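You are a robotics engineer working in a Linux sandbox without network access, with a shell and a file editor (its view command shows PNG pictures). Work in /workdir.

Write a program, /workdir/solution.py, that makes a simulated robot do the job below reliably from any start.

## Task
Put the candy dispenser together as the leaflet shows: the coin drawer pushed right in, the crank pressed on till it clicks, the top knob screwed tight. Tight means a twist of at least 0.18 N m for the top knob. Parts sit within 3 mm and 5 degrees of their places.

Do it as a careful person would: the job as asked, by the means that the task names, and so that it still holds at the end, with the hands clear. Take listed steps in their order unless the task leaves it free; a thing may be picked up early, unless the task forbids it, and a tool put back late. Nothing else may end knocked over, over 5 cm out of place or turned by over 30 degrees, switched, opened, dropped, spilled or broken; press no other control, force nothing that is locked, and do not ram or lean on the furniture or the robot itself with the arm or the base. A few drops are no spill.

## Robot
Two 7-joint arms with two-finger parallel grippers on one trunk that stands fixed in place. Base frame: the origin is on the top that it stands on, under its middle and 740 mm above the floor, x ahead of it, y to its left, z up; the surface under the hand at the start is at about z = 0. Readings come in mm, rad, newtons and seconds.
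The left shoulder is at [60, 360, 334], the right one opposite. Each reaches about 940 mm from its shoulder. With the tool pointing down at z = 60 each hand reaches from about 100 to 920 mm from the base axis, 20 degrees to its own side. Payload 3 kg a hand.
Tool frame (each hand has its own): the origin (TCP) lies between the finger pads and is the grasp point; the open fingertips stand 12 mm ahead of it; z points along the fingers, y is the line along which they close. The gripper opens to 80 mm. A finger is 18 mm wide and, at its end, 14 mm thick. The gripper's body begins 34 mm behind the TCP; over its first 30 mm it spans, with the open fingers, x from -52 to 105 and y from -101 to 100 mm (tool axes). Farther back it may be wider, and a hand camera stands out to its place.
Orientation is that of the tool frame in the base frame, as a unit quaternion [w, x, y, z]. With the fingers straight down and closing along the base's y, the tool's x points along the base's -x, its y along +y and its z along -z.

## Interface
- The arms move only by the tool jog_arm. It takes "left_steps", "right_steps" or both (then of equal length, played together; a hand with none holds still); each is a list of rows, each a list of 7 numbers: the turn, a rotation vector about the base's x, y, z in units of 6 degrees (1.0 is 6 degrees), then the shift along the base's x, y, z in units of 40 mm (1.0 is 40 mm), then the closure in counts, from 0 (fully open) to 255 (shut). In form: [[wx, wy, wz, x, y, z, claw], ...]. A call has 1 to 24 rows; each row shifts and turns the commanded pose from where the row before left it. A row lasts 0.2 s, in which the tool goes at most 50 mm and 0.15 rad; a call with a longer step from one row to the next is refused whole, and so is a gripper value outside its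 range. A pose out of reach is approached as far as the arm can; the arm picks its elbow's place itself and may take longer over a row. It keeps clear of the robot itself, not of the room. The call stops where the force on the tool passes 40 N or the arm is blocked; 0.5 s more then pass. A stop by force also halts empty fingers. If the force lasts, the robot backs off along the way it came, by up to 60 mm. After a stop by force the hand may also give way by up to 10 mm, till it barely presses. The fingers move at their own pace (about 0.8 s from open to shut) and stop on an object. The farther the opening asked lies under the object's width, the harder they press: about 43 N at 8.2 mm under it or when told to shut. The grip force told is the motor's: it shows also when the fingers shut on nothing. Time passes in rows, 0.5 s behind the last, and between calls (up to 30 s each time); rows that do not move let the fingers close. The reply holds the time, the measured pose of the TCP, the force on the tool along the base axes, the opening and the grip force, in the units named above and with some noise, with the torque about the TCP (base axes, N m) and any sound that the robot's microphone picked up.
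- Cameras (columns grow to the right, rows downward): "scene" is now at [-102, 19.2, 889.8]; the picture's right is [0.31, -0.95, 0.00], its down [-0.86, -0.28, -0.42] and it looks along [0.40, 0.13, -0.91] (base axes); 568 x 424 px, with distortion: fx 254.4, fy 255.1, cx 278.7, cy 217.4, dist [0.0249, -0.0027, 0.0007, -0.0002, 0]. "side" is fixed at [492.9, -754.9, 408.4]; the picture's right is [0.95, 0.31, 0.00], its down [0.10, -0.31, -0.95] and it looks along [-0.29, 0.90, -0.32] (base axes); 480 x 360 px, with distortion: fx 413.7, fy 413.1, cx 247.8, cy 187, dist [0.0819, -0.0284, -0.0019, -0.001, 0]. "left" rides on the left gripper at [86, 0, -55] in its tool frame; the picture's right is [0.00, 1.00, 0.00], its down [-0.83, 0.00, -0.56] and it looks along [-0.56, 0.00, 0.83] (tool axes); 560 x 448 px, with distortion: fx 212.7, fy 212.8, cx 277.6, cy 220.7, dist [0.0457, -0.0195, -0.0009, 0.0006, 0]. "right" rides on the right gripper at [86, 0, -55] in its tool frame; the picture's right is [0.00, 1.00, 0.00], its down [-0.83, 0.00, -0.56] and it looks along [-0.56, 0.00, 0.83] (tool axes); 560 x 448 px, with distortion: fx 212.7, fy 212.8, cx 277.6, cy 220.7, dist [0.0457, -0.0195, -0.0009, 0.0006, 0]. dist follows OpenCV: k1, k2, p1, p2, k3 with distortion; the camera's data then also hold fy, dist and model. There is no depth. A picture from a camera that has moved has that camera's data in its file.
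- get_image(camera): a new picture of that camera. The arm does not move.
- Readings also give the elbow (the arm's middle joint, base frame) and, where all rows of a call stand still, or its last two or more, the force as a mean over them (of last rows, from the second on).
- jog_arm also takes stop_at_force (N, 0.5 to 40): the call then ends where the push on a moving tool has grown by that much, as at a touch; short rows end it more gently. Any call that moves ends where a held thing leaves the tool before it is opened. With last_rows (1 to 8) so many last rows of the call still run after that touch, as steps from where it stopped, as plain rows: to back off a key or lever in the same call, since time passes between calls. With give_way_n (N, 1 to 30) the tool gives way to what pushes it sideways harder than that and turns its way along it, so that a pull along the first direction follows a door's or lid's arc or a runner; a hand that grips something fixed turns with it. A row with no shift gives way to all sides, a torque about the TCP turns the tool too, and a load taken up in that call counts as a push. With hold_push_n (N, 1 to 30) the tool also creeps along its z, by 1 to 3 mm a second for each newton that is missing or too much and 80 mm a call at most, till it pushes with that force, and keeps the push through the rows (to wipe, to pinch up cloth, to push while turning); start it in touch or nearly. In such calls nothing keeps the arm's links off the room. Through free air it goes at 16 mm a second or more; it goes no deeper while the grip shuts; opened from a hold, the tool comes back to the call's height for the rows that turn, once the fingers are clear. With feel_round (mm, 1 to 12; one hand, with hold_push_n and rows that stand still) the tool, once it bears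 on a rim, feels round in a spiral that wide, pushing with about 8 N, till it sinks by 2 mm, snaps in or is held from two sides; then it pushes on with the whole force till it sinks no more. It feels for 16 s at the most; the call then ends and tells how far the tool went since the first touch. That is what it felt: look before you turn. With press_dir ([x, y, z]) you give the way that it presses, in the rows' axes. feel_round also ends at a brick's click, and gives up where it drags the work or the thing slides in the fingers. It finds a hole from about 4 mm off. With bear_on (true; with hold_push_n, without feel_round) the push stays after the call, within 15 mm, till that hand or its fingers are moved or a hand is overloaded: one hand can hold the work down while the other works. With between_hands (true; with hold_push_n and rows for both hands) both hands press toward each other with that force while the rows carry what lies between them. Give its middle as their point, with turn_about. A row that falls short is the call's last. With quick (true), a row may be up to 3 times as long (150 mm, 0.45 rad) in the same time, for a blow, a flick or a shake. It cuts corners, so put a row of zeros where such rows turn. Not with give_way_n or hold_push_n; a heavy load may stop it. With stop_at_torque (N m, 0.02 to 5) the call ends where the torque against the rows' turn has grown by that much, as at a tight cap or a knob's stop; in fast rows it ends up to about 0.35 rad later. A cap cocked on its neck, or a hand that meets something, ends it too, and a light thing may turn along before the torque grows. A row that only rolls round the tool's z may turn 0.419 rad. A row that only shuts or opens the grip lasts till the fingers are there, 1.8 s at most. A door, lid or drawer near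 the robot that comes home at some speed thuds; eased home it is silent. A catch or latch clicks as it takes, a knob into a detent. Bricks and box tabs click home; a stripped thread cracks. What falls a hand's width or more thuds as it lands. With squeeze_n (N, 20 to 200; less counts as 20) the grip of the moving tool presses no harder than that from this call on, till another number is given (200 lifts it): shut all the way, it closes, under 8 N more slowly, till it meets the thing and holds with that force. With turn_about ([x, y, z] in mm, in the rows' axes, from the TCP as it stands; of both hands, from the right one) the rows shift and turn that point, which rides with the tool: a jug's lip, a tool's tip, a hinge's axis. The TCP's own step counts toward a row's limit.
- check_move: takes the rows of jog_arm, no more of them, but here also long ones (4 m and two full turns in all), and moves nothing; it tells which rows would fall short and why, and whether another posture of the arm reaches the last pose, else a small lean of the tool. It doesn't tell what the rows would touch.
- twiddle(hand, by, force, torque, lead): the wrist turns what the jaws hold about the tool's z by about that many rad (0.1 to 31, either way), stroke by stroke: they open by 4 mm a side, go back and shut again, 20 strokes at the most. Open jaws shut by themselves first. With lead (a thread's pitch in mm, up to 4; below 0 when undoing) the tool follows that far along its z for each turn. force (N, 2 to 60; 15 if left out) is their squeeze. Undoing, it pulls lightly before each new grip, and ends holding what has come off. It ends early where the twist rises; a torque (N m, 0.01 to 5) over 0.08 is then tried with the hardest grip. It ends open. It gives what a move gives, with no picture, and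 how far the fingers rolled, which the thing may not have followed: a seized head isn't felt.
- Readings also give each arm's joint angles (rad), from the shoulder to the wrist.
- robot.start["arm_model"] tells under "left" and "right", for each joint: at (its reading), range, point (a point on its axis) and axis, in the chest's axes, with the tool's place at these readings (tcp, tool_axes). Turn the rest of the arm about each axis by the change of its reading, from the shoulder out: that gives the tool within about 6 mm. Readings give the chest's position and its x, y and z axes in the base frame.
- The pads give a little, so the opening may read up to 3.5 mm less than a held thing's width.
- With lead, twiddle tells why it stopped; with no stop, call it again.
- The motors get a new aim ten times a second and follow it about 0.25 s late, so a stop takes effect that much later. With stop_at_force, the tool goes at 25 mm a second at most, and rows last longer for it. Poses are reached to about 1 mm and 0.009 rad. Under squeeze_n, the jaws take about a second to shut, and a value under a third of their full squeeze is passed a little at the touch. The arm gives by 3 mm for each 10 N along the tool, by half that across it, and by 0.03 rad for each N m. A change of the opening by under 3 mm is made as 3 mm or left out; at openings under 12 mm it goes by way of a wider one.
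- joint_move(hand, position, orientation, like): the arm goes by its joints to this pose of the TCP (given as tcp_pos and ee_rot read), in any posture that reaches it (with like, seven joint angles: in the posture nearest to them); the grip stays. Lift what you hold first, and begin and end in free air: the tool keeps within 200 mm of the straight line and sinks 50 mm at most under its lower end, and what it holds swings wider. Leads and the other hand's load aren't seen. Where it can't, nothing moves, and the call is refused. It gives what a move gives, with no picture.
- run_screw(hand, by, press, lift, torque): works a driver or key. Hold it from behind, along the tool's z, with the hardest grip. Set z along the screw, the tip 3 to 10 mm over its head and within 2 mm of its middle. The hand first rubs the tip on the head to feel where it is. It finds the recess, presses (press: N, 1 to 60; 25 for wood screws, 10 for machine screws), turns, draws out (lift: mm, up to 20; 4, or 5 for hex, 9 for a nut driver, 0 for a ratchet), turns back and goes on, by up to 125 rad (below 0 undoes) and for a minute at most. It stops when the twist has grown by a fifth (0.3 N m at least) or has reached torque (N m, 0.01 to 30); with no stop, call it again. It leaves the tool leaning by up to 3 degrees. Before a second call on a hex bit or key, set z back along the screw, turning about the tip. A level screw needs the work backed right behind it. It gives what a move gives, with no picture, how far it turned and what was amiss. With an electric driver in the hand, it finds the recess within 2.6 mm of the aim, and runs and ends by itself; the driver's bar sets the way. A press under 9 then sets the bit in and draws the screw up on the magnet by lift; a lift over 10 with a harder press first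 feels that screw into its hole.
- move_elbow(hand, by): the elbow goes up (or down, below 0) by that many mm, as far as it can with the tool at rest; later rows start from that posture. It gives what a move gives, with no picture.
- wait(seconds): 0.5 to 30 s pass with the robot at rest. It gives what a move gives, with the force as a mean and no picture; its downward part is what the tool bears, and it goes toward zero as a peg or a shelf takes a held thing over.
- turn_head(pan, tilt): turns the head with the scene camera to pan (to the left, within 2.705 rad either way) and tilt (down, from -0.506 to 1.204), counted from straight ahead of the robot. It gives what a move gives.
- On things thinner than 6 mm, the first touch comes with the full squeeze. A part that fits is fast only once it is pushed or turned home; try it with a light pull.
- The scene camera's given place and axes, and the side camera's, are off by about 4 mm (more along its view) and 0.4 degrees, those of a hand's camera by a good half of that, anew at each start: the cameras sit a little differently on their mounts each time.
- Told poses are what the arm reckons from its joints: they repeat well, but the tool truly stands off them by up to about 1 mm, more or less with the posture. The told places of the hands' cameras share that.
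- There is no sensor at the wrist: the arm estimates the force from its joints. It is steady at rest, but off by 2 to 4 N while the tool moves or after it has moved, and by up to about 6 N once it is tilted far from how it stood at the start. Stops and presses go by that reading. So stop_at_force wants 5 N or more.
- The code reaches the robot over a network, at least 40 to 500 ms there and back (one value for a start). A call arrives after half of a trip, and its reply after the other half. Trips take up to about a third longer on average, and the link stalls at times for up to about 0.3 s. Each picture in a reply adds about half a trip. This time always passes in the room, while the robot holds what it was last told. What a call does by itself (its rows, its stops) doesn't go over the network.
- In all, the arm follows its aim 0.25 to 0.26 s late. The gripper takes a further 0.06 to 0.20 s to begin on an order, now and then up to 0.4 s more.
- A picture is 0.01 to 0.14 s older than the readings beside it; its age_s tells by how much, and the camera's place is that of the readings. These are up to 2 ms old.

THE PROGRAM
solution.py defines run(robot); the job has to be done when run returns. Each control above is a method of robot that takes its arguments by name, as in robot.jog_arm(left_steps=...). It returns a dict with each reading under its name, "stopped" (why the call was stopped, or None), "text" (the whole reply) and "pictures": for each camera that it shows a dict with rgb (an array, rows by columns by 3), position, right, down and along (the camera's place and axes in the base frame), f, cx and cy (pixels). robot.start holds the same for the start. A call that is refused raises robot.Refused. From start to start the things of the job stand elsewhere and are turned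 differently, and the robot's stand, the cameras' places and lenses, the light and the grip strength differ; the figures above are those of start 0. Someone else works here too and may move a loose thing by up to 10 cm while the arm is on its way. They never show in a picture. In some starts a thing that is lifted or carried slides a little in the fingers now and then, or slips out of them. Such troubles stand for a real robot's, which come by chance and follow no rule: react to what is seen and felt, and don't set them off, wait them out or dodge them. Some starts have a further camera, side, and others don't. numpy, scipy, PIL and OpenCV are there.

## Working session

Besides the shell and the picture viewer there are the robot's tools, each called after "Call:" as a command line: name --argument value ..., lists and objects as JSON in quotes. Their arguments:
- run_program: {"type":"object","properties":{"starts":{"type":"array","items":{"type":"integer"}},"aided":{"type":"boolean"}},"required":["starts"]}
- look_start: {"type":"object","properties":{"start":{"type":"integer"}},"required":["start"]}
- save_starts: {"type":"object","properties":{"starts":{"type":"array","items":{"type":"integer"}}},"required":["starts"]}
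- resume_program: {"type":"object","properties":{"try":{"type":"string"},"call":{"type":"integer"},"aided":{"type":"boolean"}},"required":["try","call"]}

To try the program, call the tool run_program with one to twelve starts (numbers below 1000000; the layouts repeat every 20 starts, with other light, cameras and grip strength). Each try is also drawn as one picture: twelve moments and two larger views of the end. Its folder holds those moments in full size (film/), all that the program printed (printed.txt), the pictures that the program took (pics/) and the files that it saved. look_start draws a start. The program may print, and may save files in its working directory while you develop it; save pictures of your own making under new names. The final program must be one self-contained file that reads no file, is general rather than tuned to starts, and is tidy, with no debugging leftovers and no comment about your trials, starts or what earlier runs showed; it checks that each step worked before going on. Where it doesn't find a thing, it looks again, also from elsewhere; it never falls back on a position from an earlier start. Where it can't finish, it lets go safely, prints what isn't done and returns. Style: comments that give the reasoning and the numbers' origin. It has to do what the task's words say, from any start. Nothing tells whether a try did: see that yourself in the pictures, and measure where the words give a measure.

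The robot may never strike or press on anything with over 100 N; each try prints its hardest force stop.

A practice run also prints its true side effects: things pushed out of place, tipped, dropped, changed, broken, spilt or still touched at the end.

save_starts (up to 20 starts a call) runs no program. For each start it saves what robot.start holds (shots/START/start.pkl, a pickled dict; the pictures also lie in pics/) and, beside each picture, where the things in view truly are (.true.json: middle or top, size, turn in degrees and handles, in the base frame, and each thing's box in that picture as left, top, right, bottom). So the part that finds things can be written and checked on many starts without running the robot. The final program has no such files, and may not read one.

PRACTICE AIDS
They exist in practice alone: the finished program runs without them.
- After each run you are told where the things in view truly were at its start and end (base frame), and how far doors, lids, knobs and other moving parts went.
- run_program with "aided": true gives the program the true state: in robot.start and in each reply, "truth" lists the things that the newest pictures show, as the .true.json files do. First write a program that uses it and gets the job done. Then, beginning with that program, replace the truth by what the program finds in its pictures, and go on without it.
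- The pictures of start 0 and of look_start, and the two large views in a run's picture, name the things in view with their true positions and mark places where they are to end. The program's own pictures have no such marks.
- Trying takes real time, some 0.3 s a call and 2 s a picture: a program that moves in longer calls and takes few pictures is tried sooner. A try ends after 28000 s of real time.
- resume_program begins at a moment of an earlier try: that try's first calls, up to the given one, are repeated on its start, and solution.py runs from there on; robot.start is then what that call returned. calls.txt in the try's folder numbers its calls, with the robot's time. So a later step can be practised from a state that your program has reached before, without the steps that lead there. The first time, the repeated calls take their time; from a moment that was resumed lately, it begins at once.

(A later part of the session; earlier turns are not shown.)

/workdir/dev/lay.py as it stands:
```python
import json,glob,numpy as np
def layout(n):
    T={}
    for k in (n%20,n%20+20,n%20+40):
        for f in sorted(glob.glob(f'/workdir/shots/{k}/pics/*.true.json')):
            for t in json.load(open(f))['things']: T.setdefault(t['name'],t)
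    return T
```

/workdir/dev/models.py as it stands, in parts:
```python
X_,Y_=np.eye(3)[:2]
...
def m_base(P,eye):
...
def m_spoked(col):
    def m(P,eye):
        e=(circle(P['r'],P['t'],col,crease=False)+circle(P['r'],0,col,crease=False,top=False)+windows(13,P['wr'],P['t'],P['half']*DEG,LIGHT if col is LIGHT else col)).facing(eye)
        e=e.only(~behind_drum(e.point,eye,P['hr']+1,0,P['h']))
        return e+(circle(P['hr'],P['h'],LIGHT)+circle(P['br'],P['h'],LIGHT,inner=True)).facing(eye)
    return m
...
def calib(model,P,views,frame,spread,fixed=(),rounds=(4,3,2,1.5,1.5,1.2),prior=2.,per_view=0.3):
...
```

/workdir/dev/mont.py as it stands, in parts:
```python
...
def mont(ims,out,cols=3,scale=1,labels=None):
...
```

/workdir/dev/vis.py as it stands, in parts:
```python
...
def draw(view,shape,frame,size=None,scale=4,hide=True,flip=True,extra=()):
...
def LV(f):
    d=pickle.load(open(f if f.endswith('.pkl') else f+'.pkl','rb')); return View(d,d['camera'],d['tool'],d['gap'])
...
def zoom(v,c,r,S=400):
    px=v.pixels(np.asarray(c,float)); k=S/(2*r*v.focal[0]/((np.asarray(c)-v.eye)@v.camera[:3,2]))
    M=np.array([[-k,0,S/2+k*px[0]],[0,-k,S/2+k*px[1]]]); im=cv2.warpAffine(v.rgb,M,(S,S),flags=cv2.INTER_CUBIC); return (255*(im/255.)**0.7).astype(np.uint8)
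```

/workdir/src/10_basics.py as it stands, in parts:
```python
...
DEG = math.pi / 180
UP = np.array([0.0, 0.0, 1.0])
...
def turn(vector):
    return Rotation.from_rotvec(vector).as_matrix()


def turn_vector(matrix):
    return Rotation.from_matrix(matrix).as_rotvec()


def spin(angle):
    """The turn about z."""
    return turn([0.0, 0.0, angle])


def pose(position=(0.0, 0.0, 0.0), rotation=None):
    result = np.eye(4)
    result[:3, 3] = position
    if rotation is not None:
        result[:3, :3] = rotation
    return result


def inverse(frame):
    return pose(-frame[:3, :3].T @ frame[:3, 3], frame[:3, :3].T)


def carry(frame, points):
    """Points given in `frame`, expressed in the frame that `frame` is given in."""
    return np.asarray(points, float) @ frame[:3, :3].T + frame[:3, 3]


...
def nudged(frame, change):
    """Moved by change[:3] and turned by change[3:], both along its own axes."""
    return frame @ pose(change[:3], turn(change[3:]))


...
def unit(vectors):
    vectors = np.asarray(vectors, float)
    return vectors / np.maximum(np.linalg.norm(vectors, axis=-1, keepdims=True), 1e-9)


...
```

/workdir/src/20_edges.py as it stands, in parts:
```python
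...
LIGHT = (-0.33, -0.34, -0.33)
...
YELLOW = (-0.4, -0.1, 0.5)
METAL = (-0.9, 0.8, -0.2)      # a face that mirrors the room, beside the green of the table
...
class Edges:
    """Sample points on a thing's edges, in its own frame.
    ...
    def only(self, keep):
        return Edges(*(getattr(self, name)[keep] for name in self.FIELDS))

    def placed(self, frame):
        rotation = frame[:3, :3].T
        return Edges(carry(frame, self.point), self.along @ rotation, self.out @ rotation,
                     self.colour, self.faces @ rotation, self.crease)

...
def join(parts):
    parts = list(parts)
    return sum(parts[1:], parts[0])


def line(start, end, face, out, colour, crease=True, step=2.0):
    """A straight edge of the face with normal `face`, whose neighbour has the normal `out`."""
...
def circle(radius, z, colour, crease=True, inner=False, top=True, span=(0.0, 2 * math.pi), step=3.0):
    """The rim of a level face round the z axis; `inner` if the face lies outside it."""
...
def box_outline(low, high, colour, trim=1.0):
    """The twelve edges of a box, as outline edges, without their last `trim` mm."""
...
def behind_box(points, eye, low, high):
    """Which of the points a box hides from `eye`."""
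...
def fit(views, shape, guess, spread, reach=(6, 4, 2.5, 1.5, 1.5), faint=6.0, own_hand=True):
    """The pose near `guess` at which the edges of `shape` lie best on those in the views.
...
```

View /workdir/start0/pics/000_scene.png

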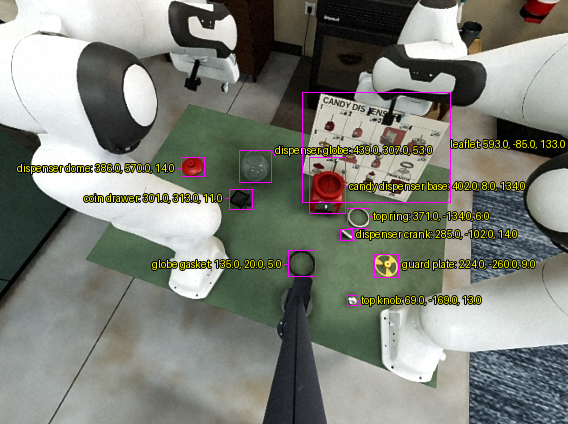

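```bash
cd /workdir && cat dev/e10.py dev/mont.py && ls pics runs/014_start18 runs/016_start24 && python3 -c "
import sys; sys.path.insert(0,'dev')
from lay import layout
for n in range(20):
    T=layout(n); print(n, ' '.join('%s(%d,%d,%d)'%(k.split()[-1],t['centre'][0],t['centre'][1],t['yaw']) for k,t in sorted(T.items())))
print(layout(0))
"
```

```text
def run(robot):
    g=Rig(robot)
    for a in g.arms: a.follow(shifted(a.tool,[0,0,130]))
    print(g.left.parkings())
    for a in g.arms: g.park(a)
    g.picture('scene'); print(g.T.keys())
    def shots(n,specs,z,arms,tag=None):
        f=g.frame(n)
        for i,(h,lean,dist) in enumerate(specs):
            ways=[]; DH=[0,15,-15,30,-30]
            for dh in DH:
                t=look_pose(arms[0],f[:3,3]+z*UP,dist,bearing(f[:3,0])+(h+dh)*DEG,lean*DEG); ways.append([overhead(t),t])
            try: p=g.begin(g.plans(ways,arms,extra=np.abs(DH)/15))
            except Trouble: print('skip',n,i); continue
            p.arm.follow(*p.way,rest=3); print(n,i,p.arm.name,p.index,round(p.cost,2),p.arm.joints-p.path[-1])
            save(f'{tag or n}_{i}',p.arm.look()); p.arm.follow(p.way[0])
    f=g.frame('base'); rod=carry(f,[0,3,250]); new=pose([340,-150,0],spin(-10*DEG)); move=new@inverse(f)
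    ways=[]
    for h in range(0,360,30):
        t=tool_pose(rod,h*DEG); ways.append([overhead(t),t,shifted(t,45*UP),shifted(move@t,45*UP),move@t,overhead(move@t)])
    p=g.begin(g.plans(ways,near=('base',),gap=40)); a=p.arm; print(a.name,p.index,p.cost)
    a.grip(40); a.follow(p.way[0],p.way[1],pace=BRISK,rest=2); a.grip(0); print(g.reply['text']); a.follow(p.way[2],pace=SLOW); print(a.force,a.gap); g.picture(a.name); print(g.T['base']); g.call('wait',seconds=3); g.picture(a.name); print(g.T['base'])
    a.follow(p.way[3],pace=15); a.follow(shifted(p.way[4],4*UP),pace=SLOW); a.feel(-8*UP,force=10); print(a.tool[:3,3],a.force)
    a.grip(80); a.follow(p.way[5]); g.picture('scene'); g.picture(a.name); print(g.T['base'])
    if isinstance(robot,globals().get('Fake',int)): robot.T['candy dispenser base'].update(centre=[340,-150,134],yaw=-10)
    shots('base',[(-90,-30,190),(-55,-25,200),(-125,-25,200),(-20,-20,210),(-160,-20,210),(90,-10,240),(-90,-45,190),(-70,0,230),(-110,25,330)],60,g.arms)
    shots('base',[(0,-30,150),(120,-30,150),(240,-20,150),(0,10,150)],255,g.arms,'rod')
    shots('base',[(-90,-10,170),(90,0,190),(180,0,190)],120,g.arms,'collar')
    shots('wheel',[(0,20,140),(0,-15,150),(120,-15,150),(240,-15,150)],10,g.arms)
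    shots('drawer',[(0,15,150),(-90,-10,150),(0,-15,150),(90,-10,150),(180,-15,150),(-45,-25,150),(45,-25,150),(135,-25,150),(-135,-25,150)],10,g.arms)
import sys,pickle,numpy as np,cv2
from PIL import Image
def load(f):
    if f.endswith('.pkl'): return pickle.load(open(f,'rb'))['pic']['rgb']
    return np.array(Image.open(f).convert('RGB'))
def mont(ims,out,cols=3,scale=1,labels=None):
    ims=[cv2.resize(i,None,fx=scale,fy=scale,interpolation=cv2.INTER_CUBIC) if scale!=1 else i.copy() for i in ims]
    h=max(i.shape[0] for i in ims); w=max(i.shape[1] for i in ims)
    rows=(len(ims)+cols-1)//cols
    W=np.zeros((rows*h,cols*w,3),np.uint8)
    for k,i in enumerate(ims):
        i=np.ascontiguousarray(i)
        if labels: cv2.putText(i,str(labels[k]),(3,14),0,0.5,(255,255,0),1)
        W[k//cols*h:k//cols*h+i.shape[0],k%cols*w:k%cols*w+i.shape[1]]=i
    Image.fromarray(W).save(out)
pics:
m1.png
m2.png
m3.png

runs/014_start18:
base_0.pkl
base_6.pkl
calls.txt
crank_0.pkl
crank_1.pkl
crank_2.pkl
crank_3.pkl
crank_4.pkl
dome_0.pkl
dome_1.pkl
dome_2.pkl
drawer_0.pkl
film
film.png
gasket_0.pkl
gasket_1.pkl
gasket_2.pkl
globe_0.pkl
globe_1.pkl
globe_2.pkl
globe_3.pkl
guard_0.pkl
guard_1.pkl
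guard_2.pkl
knob_0.pkl
knob_3.pkl
pics
printed.txt
ring_0.pkl
ring_1.pkl
ring_2.pkl
solution.py

runs/016_start24:
base_0.pkl
base_1.pkl
base_2.pkl
base_6.pkl
base_8.pkl
calls.txt
drawer_5.pkl
drawer_8.pkl
film
film.png
pics
printed.txt
rod_0.pkl
rod_1.pkl
rod_2.pkl
rod_3.pkl
solution.py
wheel_0.pkl
wheel_1.pkl
wheel_2.pkl
wheel_3.pkl
0 base(402,8,-79) drawer(301,313,-11) crank(285,-102,-115) dome(386,570,58) globe(439,307,-180) wheel(105,510,14) gasket(135,20,-177) plate(224,-260,-94) leaflet(593,-85,-91) knob(69,-169,148) ring(371,-134,-91)
1 base(398,371,-81) drawer(129,558,108) crank(308,-328,31) dome(367,620,-140) globe(491,203,-100) wheel(254,275,-144) gasket(139,104,-41) plate(75,-183,-11) leaflet(594,-120,-90) knob(416,-130,-111) ring(260,-47,128)
2 base(221,138,24) drawer(237,600,103) crank(345,-187,75) dome(453,538,-121) globe(479,302,-159) wheel(211,299,98) gasket(184,-17,113) plate(63,-184,-179) leaflet(592,-123,-89) knob(293,9,-34) ring(393,1,-62)
3 base(202,175,30) drawer(164,571,47) crank(75,-180,104) dome(406,436,154) globe(463,273,-91) wheel(200,322,5) gasket(147,20,-13) plate(371,90,-128) leaflet(548,-196,-91) knob(190,-196,-113) ring(337,-142,37)
4 base(160,-149,34) drawer(177,244,37) crank(167,-604,148) dome(497,208,88) globe(459,7,1) wheel(238,32,132) gasket(210,-329,95) plate(353,-512,179) leaflet(594,-420,-90) knob(109,-455,-147) ring(398,-381,2)
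5 base(302,28,-24) drawer(211,248,21) crank(242,-267,-56) dome(436,397,-107) globe(464,212,140) wheel(97,105,-101) gasket(325,-132,-140) plate(286,-437,-114) leaflet(522,-364,-92) knob(108,-211,-69) ring(489,-39,-17)
6 base(330,-2,1) drawer(198,449,-158) crank(226,-242,22) dome(418,368,-49) globe(199,156,155) wheel(141,-73,64) gasket(384,-301,-19) plate(298,-438,171) leaflet(566,-272,-88) knob(230,-135,-139) ring(476,19,19)
7 base(313,-169,76) drawer(199,167,-103) crank(303,-417,113) dome(477,248,26) globe(382,43,81) wheel(78,-129,-65) gasket(196,-416,-74) plate(355,-518,-57) leaflet(597,-429,-90) knob(258,-296,118) ring(391,-366,107)
8 base(288,150,-90) drawer(216,386,10) crank(125,-216,80) dome(380,444,0) globe(511,252,-9) wheel(159,229,-12) gasket(198,-17,-136) plate(404,-152,-30) leaflet(583,-102,-89) knob(343,30,-163) ring(255,-204,-141)
9 base(179,26,102) drawer(283,266,116) crank(309,-274,46) dome(324,434,140) globe(467,202,-51) wheel(136,183,-8) gasket(344,43,-99) plate(263,-469,168) leaflet(538,-167,-93) knob(207,-279,-147) ring(357,-88,-159)
10 base(149,74,-111) drawer(269,438,143) crank(141,-215,-68) dome(445,492,127) globe(411,213,107) wheel(259,298,59) gasket(282,-156,-88) plate(266,-353,-35) leaflet(594,-220,-90) knob(224,-241,-37) ring(412,0,-153)
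11 base(209,221,-2) drawer(286,19,-38) crank(342,-347,101) dome(341,429,171) globe(486,277,105) wheel(133,40,44) gasket(339,-120,157) plate(92,-107,153) leaflet(563,-279,-95) knob(276,-269,50) ring(462,20,-45)
12 base(288,50,-90) drawer(305,403,17) crank(299,-396,-135) dome(427,397,98) globe(466,196,-114) wheel(133,186,46) gasket(150,-173,-126) plate(290,-96,48) leaflet(554,-250,-79) knob(306,-211,-26) ring(155,-3,98)
13 base(193,-54,-58) drawer(278,323,-155) crank(368,-278,77) dome(412,323,-1) globe(412,59,60) wheel(122,109,165) gasket(218,-291,-86) plate(359,-116,60) leaflet(588,-308,-90) knob(310,-264,56) ring(408,-506,-74)
14 base(229,157,-20) drawer(209,439,-159) crank(59,-138,152) dome(401,463,109) globe(422,315,-94) wheel(271,312,69) gasket(179,-26,-79) plate(261,-148,17) leaflet(525,-211,-92) knob(377,-87,147) ring(385,136,-136)
15 base(251,-164,-87) drawer(240,537,-49) crank(356,-312,-31) dome(381,539,-86) globe(496,307,-43) wheel(238,249,149) gasket(123,92,102) plate(224,-313,-80) leaflet(569,-67,-93) knob(374,-165,127) ring(312,-1,-92)
16 base(409,64,-22) drawer(222,404,144) crank(108,-170,-55) dome(421,407,-62) globe(373,261,-82) wheel(164,-57,81) gasket(238,99,-83) plate(331,-354,158) leaflet(573,-250,-89) knob(251,-43,-52) ring(330,-136,21)
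17 base(420,91,75) drawer(283,249,78) crank(156,-272,41) dome(320,428,17) globe(454,267,-115) wheel(251,-76,102) gasket(263,66,70) plate(307,-322,-69) leaflet(588,-212,-90) knob(266,-191,100) ring(395,-123,96)
18 base(371,12,161) drawer(190,444,-159) crank(391,-425,-104) dome(342,528,153) globe(370,320,154) wheel(180,212,23) gasket(190,91,-9) plate(358,-271,-139) leaflet(583,-245,-89) knob(103,-187,-70) ring(237,-116,-84)
19 base(181,135,-28) drawer(201,419,13) crank(77,-209,-19) dome(328,443,-145) globe(371,258,-174) wheel(187,297,65) gasket(251,-47,-68) plate(390,-142,24) leaflet(576,-106,-86) knob(134,-88,179) ring(390,117,-148)
{'candy dispenser base': {'name': 'candy dispenser base', 'centre': [402.0, 8.0, 134.0], 'size': [112.0, 117.0, 268.0], 'yaw': -79.0, 'tilt': 0, 'foot_top_z': [0.0, 268.0], 'box': [-33, 25, 11, 101]}, 'dispensing wheel': {'name': 'dispensing wheel', 'centre': [105.0, 510.0, 11.0], 'size': [79.0, 79.0, 22.0], 'yaw': 14.0, 'tilt': 0, 'foot_top_z': [0.0, 22.0]}, 'guard plate': {'name': 'guard plate', 'centre': [224.0, -260.0, 9.0], 'size': [79.0, 79.0, 18.0], 'yaw': -94.0, 'tilt': 0, 'foot_top_z': [0.0, 18.0]}, 'globe gasket': {'name': 'globe gasket', 'centre': [135.0, 20.0, 5.0], 'size': [96.0, 96.0, 10.0], 'yaw': -177.0, 'tilt': 0, 'foot_top_z': [0.0, 10.0]}, 'dispenser globe': {'name': 'dispenser globe', 'centre': [439.0, 307.0, 53.0], 'size': [121.0, 121.0, 105.0], 'yaw': -180.0, 'tilt': 0, 'foot_top_z': [0.0, 105.0], 'box': [91, 9, 207, 132]}, 'top ring': {'name': 'top ring', 'centre': [371.0, -134.0, 6.0], 'size': [82.0, 82.0, 11.0], 'yaw': -91.0, 'tilt': 0, 'foot_top_z': [0.0, 11.0]}, 'dispenser dome': {'name': 'dispenser dome', 'centre': [386.0, 570.0, 14.0], 'size': [91.0, 91.0, 28.0], 'yaw': 58.0, 'tilt': 0, 'foot_top_z': [0.0, 28.0], 'box':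 [327, -25, 402, 72]}, 'coin drawer': {'name': 'coin drawer', 'centre': [301.0, 313.0, 11.0], 'size': [68.0, 81.0, 22.0], 'yaw': -11.0, 'tilt': 0, 'foot_top_z': [0.0, 22.0], 'box': [132, -35, 181, -27]}, 'dispenser crank': {'name': 'dispenser crank', 'centre': [285.0, -102.0, 14.0], 'size': [46.0, 18.0, 28.0], 'yaw': -115.0, 'tilt': 0, 'foot_top_z': [0.0, 28.0]}, 'top knob': {'name': 'top knob', 'centre': [69.0, -169.0, 13.0], 'size': [28.0, 28.0, 25.0], 'yaw': 148.0, 'tilt': 0, 'foot_top_z': [0.0, 25.0]}, 'leaflet': {'name': 'leaflet', 'centre': [593.0, -85.0, 133.0], 'size': [420.0, 193.0, 265.0], 'yaw': -91.0, 'tilt': 0, 'foot_top_z': [0.0, 265.0], 'box': [-35, 121, 116, 303]}}
```

```bash
cd /workdir && cat > /tmp/a.py <<'E'
exec(open('/workdir/dev/vis.py').read())
from lay import layout
T=layout(18); N={k.split()[-1]:t for k,t in T.items()}
ims=[]
for f,n,r in [('crank_0','crank',35),('crank_1','crank',35),('crank_2','crank',35),('crank_4','crank',35),('knob_0','knob',25),('knob_3','knob',25),('globe_0','globe',80),('globe_2','globe',80),('ring_1','ring',55),('dome_1','dome',60),('gasket_1','gasket',60),('guard_1','plate',55)]:
    ims.append(zoom(LV('runs/014_start18/'+f),N[n]['centre'],r,300))
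N={k.split()[-1]:t for k,t in layout(4).items()}
ims.append(zoom(LV('runs/016_start24/wheel_1'),N['wheel']['centre'],55,300))
ims.append(zoom(LV('runs/016_start24/base_0'),[339,-205,60],75,300))
ims.append(zoom(LV('runs/016_start24/base_1'),[339,-210,72],30,300))
ims.append(zoom(LV('runs/016_start24/rod_0'),[339,-147,255],25,300))
mont(ims,'pics/m1.png',4)
E
python3 /tmp/a.py
```

```text
(no output)
```

View /workdir/pics/m1.png

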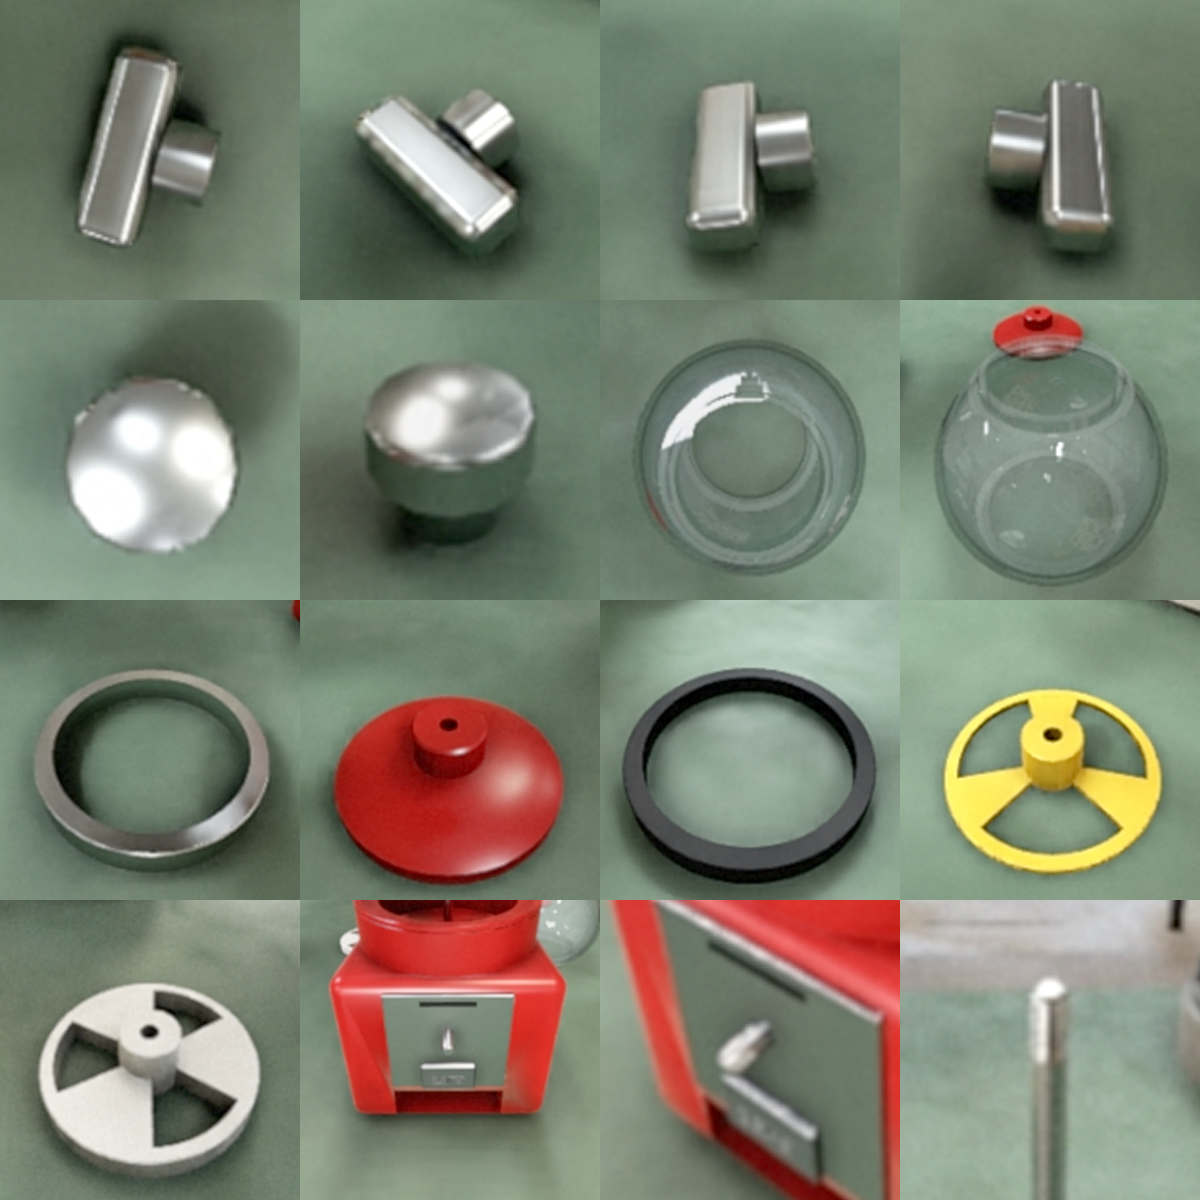

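```bash
cd /workdir && cat > /tmp/a.py <<'E'
exec(open('/workdir/dev/vis.py').read()); exec(open('/workdir/dev/models.py').read())
from lay import layout
def sheen(points, along, first, second, radius, eye, up, span=math.pi/2):
    """where rounded chrome stops mirroring the room and mirrors the table"""
    angle=np.linspace(0,span,25)[None,:,None]
    normal=np.cos(angle)*first[:,None]+np.sin(angle)*second[:,None]
    sight=unit(eye-points)
    seen=(normal*sight[:,None]).sum(2)
    rise=np.where(seen>0,2*seen*(normal@up),0)-(sight@up)[:,None]+0.08
    row,col=np.nonzero((rise[:,:-1]>0)!=(rise[:,1:]>0))
    share=(rise[row,col]/(rise[row,col]-rise[row,col+1]))[:,None]
    n=unit(normal[row,col]*(1-share)+normal[row,col+1]*share)
    out=unit(normal[row,col+1]-normal[row,col])*np.sign(rise[row,col])[:,None]
    return Edges(points[row]+radius*n,along[row],out,METAL,np.stack([n,n],1),True)
UPL=turn([0,11*DEG,0]).T@UP
def m_crank2(P,eye):
    r=P['rho']; lo,hi=np.array((P['hl'],-P['by'],-P['bz'])),np.array((P['len'],P['by'],P['bz']))
    core=box_outline(lo+r,hi-r,METAL,trim=0)
    bar=sheen(core.point,core.along,core.faces[:,0],core.faces[:,1],r,eye,UPL)
    ax=line((2,0,0),(P['hl']-2,0,0),Y_,UP,METAL,step=1.5)
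    n=len(ax.point)
    hub=sheen(ax.point,ax.along,np.tile(-UP,(n,1)),np.tile(Y_,(n,1)),P['hr'],eye,UPL,2*math.pi)
    to=pose(rotation=turn([0,math.pi/2,0])); e2=carry(inverse(to),eye)
    rim=circle(P['hr'],P['m'],METAL,top=False,step=1.5).placed(to)
    s=unit(eye-rim.point); seen=(rim.out*s).sum(1); keep=(seen>0)&(2*seen*(rim.out@UPL)-s@UPL>0.05)
    rim=Edges(rim.point,rim.along,-X_,METAL,np.stack([rim.out]*2,1),True).only(keep)
    bar=bar.only((np.abs(bar.point[:,1])>P['hr']+1)|(bar.point[:,0]>P['hl']+r))
    hub=hub+rim; hub=hub.only(~behind_box(hub.point,eye,lo+.5,hi-.5))
    return bar+hub
N={k.split()[-1]:t for k,t in layout(18).items()}; t=N['crank']
V=[LV(f'runs/014_start18/crank_{i}') for i in range(5)]
F=pose([*t['centre'][:2],0],spin((t['yaw']-90)*DEG))@pose([-14,0,11.2],turn([0,11*DEG,0]))
P,F2=calib(m_crank2,dict(hl=15,len=28,by=23,bz=6.5,rho=3,hr=9,m=0),V,F,[5,5,.7,.01,.01,.2],fixed=('m','len'),prior=1.)
print(inverse(F)@F2)
for v in V:
    f=fit([v],lambda e:m_crank2(P,e),nudged(F2,np.array([2,-2,0,0,0,.05])),[5,5,.3,.005,.005,.2]); d=inverse(F2)@f.frame; print(d[:3,3],turn_vector(d[:3,:3])/DEG,f.support,f.count)
mont([draw(v,lambda e:m_crank2(P,e),F2,330) for v in V],'pics/m1.png',5)
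E
python3 /tmp/a.py
```

```text
hl=14.01(0.2)  by=23.02(0.2)  bz=5.50(0.4)  rho=4.26(0.4)  hr=8.36(0.2)
[ 405.04 -428.25   11.37] [-16.79   2.89 165.31] support 0.71
[ 0.34 -0.28  0.03 -0.4   0.29 -0.15 -0.11  0.08  0.02  0.09  0.07  0.01  0.07 -0.16  0.08]
[[ 1.   -0.    0.01 -0.43]
 [ 0.    1.   -0.01 -0.25]
 [-0.01  0.01  1.    0.09]
 [ 0.    0.    0.    1.  ]]
[-0.47  0.23 -0.  ] [ 0.    0.01 -0.01] 0.745087200811612 57
[ 0.58 -0.41 -0.  ] [ 0.01  0.   -0.34] 0.8335378490835212 58
[ 0.24 -0.26 -0.01] [ 0.01 -0.    0.68] 0.7988449280161319 57
[-0.04 -1.02 -0.01] [0.01 0.   0.65] 0.526935344450435 56
[-0.1   0.36 -0.02] [0.   0.01 0.01] 0.8804977458000376 57
```

View /workdir/pics/m1.png

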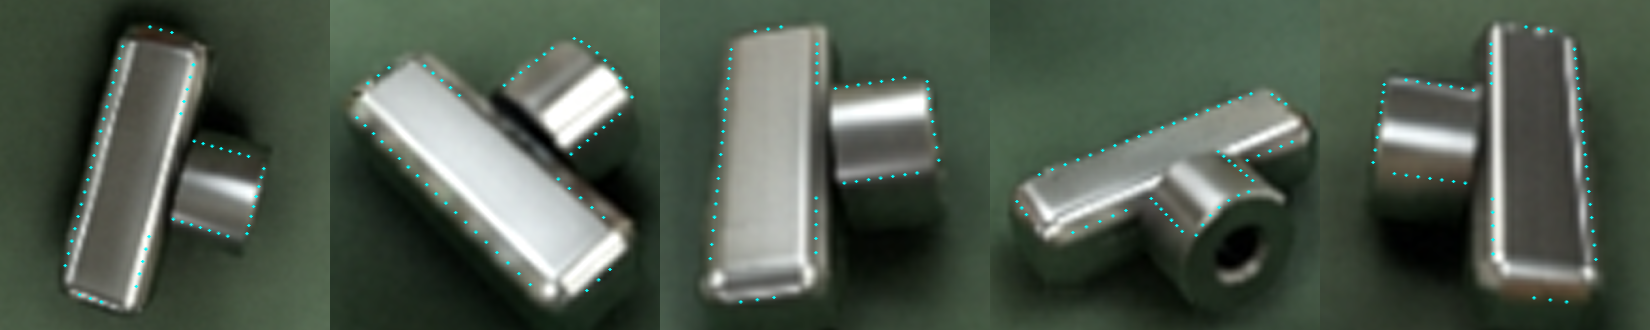

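```bash
cd /workdir && cat >> /tmp/a.py <<'E'
print('---')
for M in [(-0.9,0.8,-0.2),(-0.85,1.1,-0.3),(-0.7,1.2,-0.5)]:
    METAL=M
    P,F2=calib(m_crank2,dict(hl=15,len=28,by=23,bz=6.5,rho=3,hr=9,m=0),V,F,[5,5,.7,.01,.01,.2],fixed=('m','len'),prior=1.)
    for v in V:
        f=fit([v],lambda e:m_crank2(P,e),nudged(F2,np.array([2,-2,0,0,0,.05])),[5,5,.3,.005,.005,.2]); d=inverse(F2)@f.frame; print(d[:3,3],turn_vector(d[:3,:3])/DEG,f.support,f.count)
METAL=(-0.9,0.8,-0.2)
def go(n,m,P,files,lay=18,fixed=(),yaw=0,off=(0,0,0),name=None,sp=(5,5,.3,0,0,0)):
    t={k.split()[-1]:t for k,t in layout(lay).items()}[name or n]
    V=[LV(f) for f in files]; F=pose([*t['centre'][:2],-0.5],spin((t['yaw']+yaw)*DEG))@pose(off)
    print('==',n,t['centre'],t['yaw']); P,F2=calib(m,P,V,F,sp,fixed=fixed)
    return [draw(v,lambda e:m(P,e),F2,300) for v in V[:4]]
G=lambda p:sorted(glob.glob(p))
ims=go('globe',m_globe,P_globe,G('runs/014_start18/globe_*.pkl'))
ims+=go('ring',m_ring,P_ring,G('runs/014_start18/ring_*.pkl'))
ims+=go('dome',m_dome,P_dome,G('runs/014_start18/dome_*.pkl'))
ims+=go('knob',m_knob,P_knob,G('runs/014_start18/knob_*.pkl'))
go('gasket',m_gasket,P_gasket,G('runs/014_start18/gasket_*.pkl'))
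go('guard',m_spoked(YELLOW),P_guard,G('runs/014_start18/guard_*.pkl'),name='plate',sp=(5,5,.3,0,0,.2))
go('wheel',m_spoked(LIGHT),P_wheel,G('runs/016_start24/wheel_*.pkl'),lay=4,sp=(5,5,.3,0,0,.2))
ims+=go('drawer',m_drawer,P_drawer,G('runs/016_start24/drawer_*.pkl'),lay=4,sp=(5,5,.3,0,0,.2),yaw=-90,off=(14,0,0))
V=[LV(f) for f in G('runs/016_start24/base_*.pkl')+G('runs/016_start24/rod_*.pkl')]
PB=dict(back=56,front=56,hy=56,z0=3,z1=100,rho=7.3,cr=53,cz=125,ir=40.1,iz=122,px=58,py=30,pz0=33.5,pz1=94,sy=13,sz0=87,sz1=89.8,dy=30,pinz=72,pinr=3,rr=3)
P,F2=calib(m_base,PB,V,pose([338.9,-147,-.5],spin(-90.9*DEG)),[3,3,.3,0,0,.05])
ims+=[draw(v,lambda e:m_base(P,e),F2,300) for v in V[:2]]
mont(ims,'pics/m1.png',4)
E
python3 /tmp/a.py | sed -n '/---/,$p'
```

```text
---
hl=14.01(0.2)  by=23.02(0.2)  bz=5.50(0.4)  rho=4.26(0.4)  hr=8.36(0.2)
[ 405.04 -428.25   11.37] [-16.79   2.89 165.31] support 0.71
[ 0.34 -0.28  0.03 -0.4   0.29 -0.15 -0.11  0.08  0.02  0.09  0.07  0.01  0.07 -0.16  0.08]
[-0.47  0.23 -0.  ] [ 0.    0.01 -0.01] 0.745087200811612 57
[ 0.58 -0.41 -0.  ] [ 0.01  0.   -0.34] 0.8335378490835212 58
[ 0.24 -0.26 -0.01] [ 0.01 -0.    0.68] 0.7988449280161319 57
[-0.04 -1.02 -0.01] [0.01 0.   0.65] 0.526935344450435 56
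[-0.1   0.36 -0.02] [0.   0.01 0.01] 0.8804977458000376 57
hl=12.66(0.3)  by=22.96(0.2)  bz=6.37(0.5)  rho=3.18(0.5)  hr=9.24(0.3)
[ 405.24 -428.38    9.75] [-15.58   2.81 165.51] support 0.31
[ 0.09 -0.14  0.04 -0.14  0.27 -0.01 -0.05 -0.02 -0.04  0.05 -0.04 -0.02  0.06 -0.07  0.02]
[-0.38  0.19 -0.01] [-0.    0.01  0.29] 0.3014294044871532 60
[ 0.34 -0.34  0.  ] [-0.01 -0.   -0.56] 0.5040577488139186 59
[ 0.05  0.12 -0.01] [ 0.01  0.01 -0.19] 0.5525565929115598 60
[-0.16  0.18  0.02] [-0.   -0.02  0.17] 0.6468488256642008 58
[-0.16  0.35 -0.01] [-0.01  0.02 -0.09] 0.5198922978800561 59
hl=14.98(1.0)  by=23.07(0.2)  bz=6.32(0.6)  rho=2.98(0.6)  hr=9.53(0.4)
[ 405.   -428.63    9.72] [-15.81   2.03 165.07] support 0.16
[ 0.01 -0.05  0.02 -0.12  0.13 -0.05  0.06 -0.    0.03  0.   -0.03 -0.02  0.05 -0.04  0.03]
[-0.22 -0.04 -0.01] [-0.    0.    1.24] 0.10732294835973236 61
[ 0.33 -0.39  0.  ] [-0.   -0.01 -0.06] 0.3255576159735134 62
[-0.2  -0.55 -0.01] [0.  0.  1.1] 0.26206079749843103 61
[ 0.01 -0.07 -0.01] [0.   0.   0.32] 0.3278114086948761 60
[-0.11  0.36  0.01] [-0.01  0.   -0.78] 0.3519910722239352 61
== globe [370.0, 320.0, 53.0] 154.0
R=61.09(0.1)  cz=46.65(0.4)  no=32.81(0.1)  ni=30.42(0.1)  nz=104.35(0.4)  bo=43.91(0.1)  bi=37.03(0.1)  bz=8.59(0.5)
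[369.89 320.63   0.29] [ -0.  -0. 154.] support 0.6
[-0.88  0.37  0.11  0.12  0.04  0.17  0.32 -0.04 -0.11  0.45 -0.37 -0.02]
== ring [237.0, -116.0, 6.0] -84.0
r=40.74(0.1)  i=34.52(0.1)  h=10.10(0.4)  hi=10.44(0.4)
[ 237.31 -116.62    0.56] [  0.   0. -84.] support 0.98
[-0.07  0.11  0.01  0.07  0.04  0.48 -0.   -0.15 -0.47]
== dome [342.0, 528.0, 14.0] 153.0
r=45.69(0.1)  t=5.01(0.4)  z=5.34(0.5)  hr=13.49(0.1)  h=27.37(0.4)  br=3.35(0.1)
[342.12 528.59   0.32] [  0.  -0. 153.] support 0.89
[-0.35  0.19  0.33  0.21 -0.09 -0.02  0.14 -0.1  -0.26]
== knob [103.0, -187.0, 13.0] -70.0
r=13.04(0.1)  h=21.68(0.5)  z=10.86(0.6)
[ 102.51 -187.81   -0.64] [ -0.  -0. -70.] support 0.64
[-0.13 -0.02  0.02  0.13  0.02 -0.  ]
== gasket [190.0, 91.0, 5.0] -9.0
r=48.11(0.1)  i=40.85(0.1)  h=9.32(0.5)  z=0.15(0.5)
[190.36  90.3   -0.63] [ 0. -0. -9.] support 0.92
[ 0.01 -0.37  0.41 -0.06  0.29 -0.13  0.05  0.08 -0.29]
== guard [358.0, -271.0, 9.0] -139.0
r=39.41(0.1)  t=1.14(0.3)  wr=34.66(0.1)  half=41.50(0.1)  hr=10.77(0.1)  h=16.56(0.3)  br=3.25(0.1)
[ 357.91 -271.81    1.22] [   0.     -0.   -139.24] support 0.98
[-0.18 -0.09  0.05  0.14 -0.09  0.42  0.04  0.19 -0.4 ]
== wheel [238.0, 32.0, 11.0] 132.0
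r=39.55(0.1)  t=9.20(0.2)  wr=34.84(0.1)  half=27.47(0.1)  hr=11.00(0.1)  h=21.57(0.2)  br=3.10(0.1)
[237.88  32.45  -0.39] [  0.    -0.   131.67] support 0.95
[-0.48  0.28  0.33  0.39 -0.39 -0.01 -0.09 -0.06  0.01  0.18  0.17 -0.29]
== drawer [177.0, 244.0, 11.0] 37.0
len=53.86(0.5)  hy=28.84(0.4)  h=18.10(0.7)  r1=1.27(1.5)  py=33.82(0.2)  pz=0.06(0.5)  pt=2.89(0.4)  ph=21.88(0.5)  gy=7.51(0.5)  gz0=0.64(0.6)  gz1=18.17(0.7)  gx=26.61(0.6)  r2=1.85(1.6)
[185.58 233.44  -0.81] [  0.    -0.   -53.45] support 0.75
[ 0.01 -0.03 -0.03 -0.01  0.03  0.04]
back=55.52(0.1)  front=56.15(0.1)  hy=55.89(0.1)  z0=3.24(0.4)  z1=99.46(0.3)  rho=7.43(0.3)  cr=52.90(0.1)  cz=124.77(0.3)  ir=40.14(0.0)  iz=121.68(0.3)  px=57.66(0.1)  py=29.96(0.1)  pz0=33.65(0.4)  pz1=94.14(0.3)  sy=13.01(0.2)  sz0=87.11(0.3)  sz1=89.98(0.3)  dy=29.99(0.1)  pinz=72.36(0.4)  pinr=2.19(0.1)  rr=2.78(0.0)
[ 338.87 -146.99   -0.47] [ -0.     0.   -90.91] support 0.81
[-0.12  0.19  0.22 -0.03  0.32  0.46 -0.41  0.25  0.16 -0.02  0.06  0.09 -0.18 -1.18  0.11  0.51  0.   -0.18 -0.6   1.   -0.74  0.1  -0.63  0.04  0.75 -0.02 -0.15]
```

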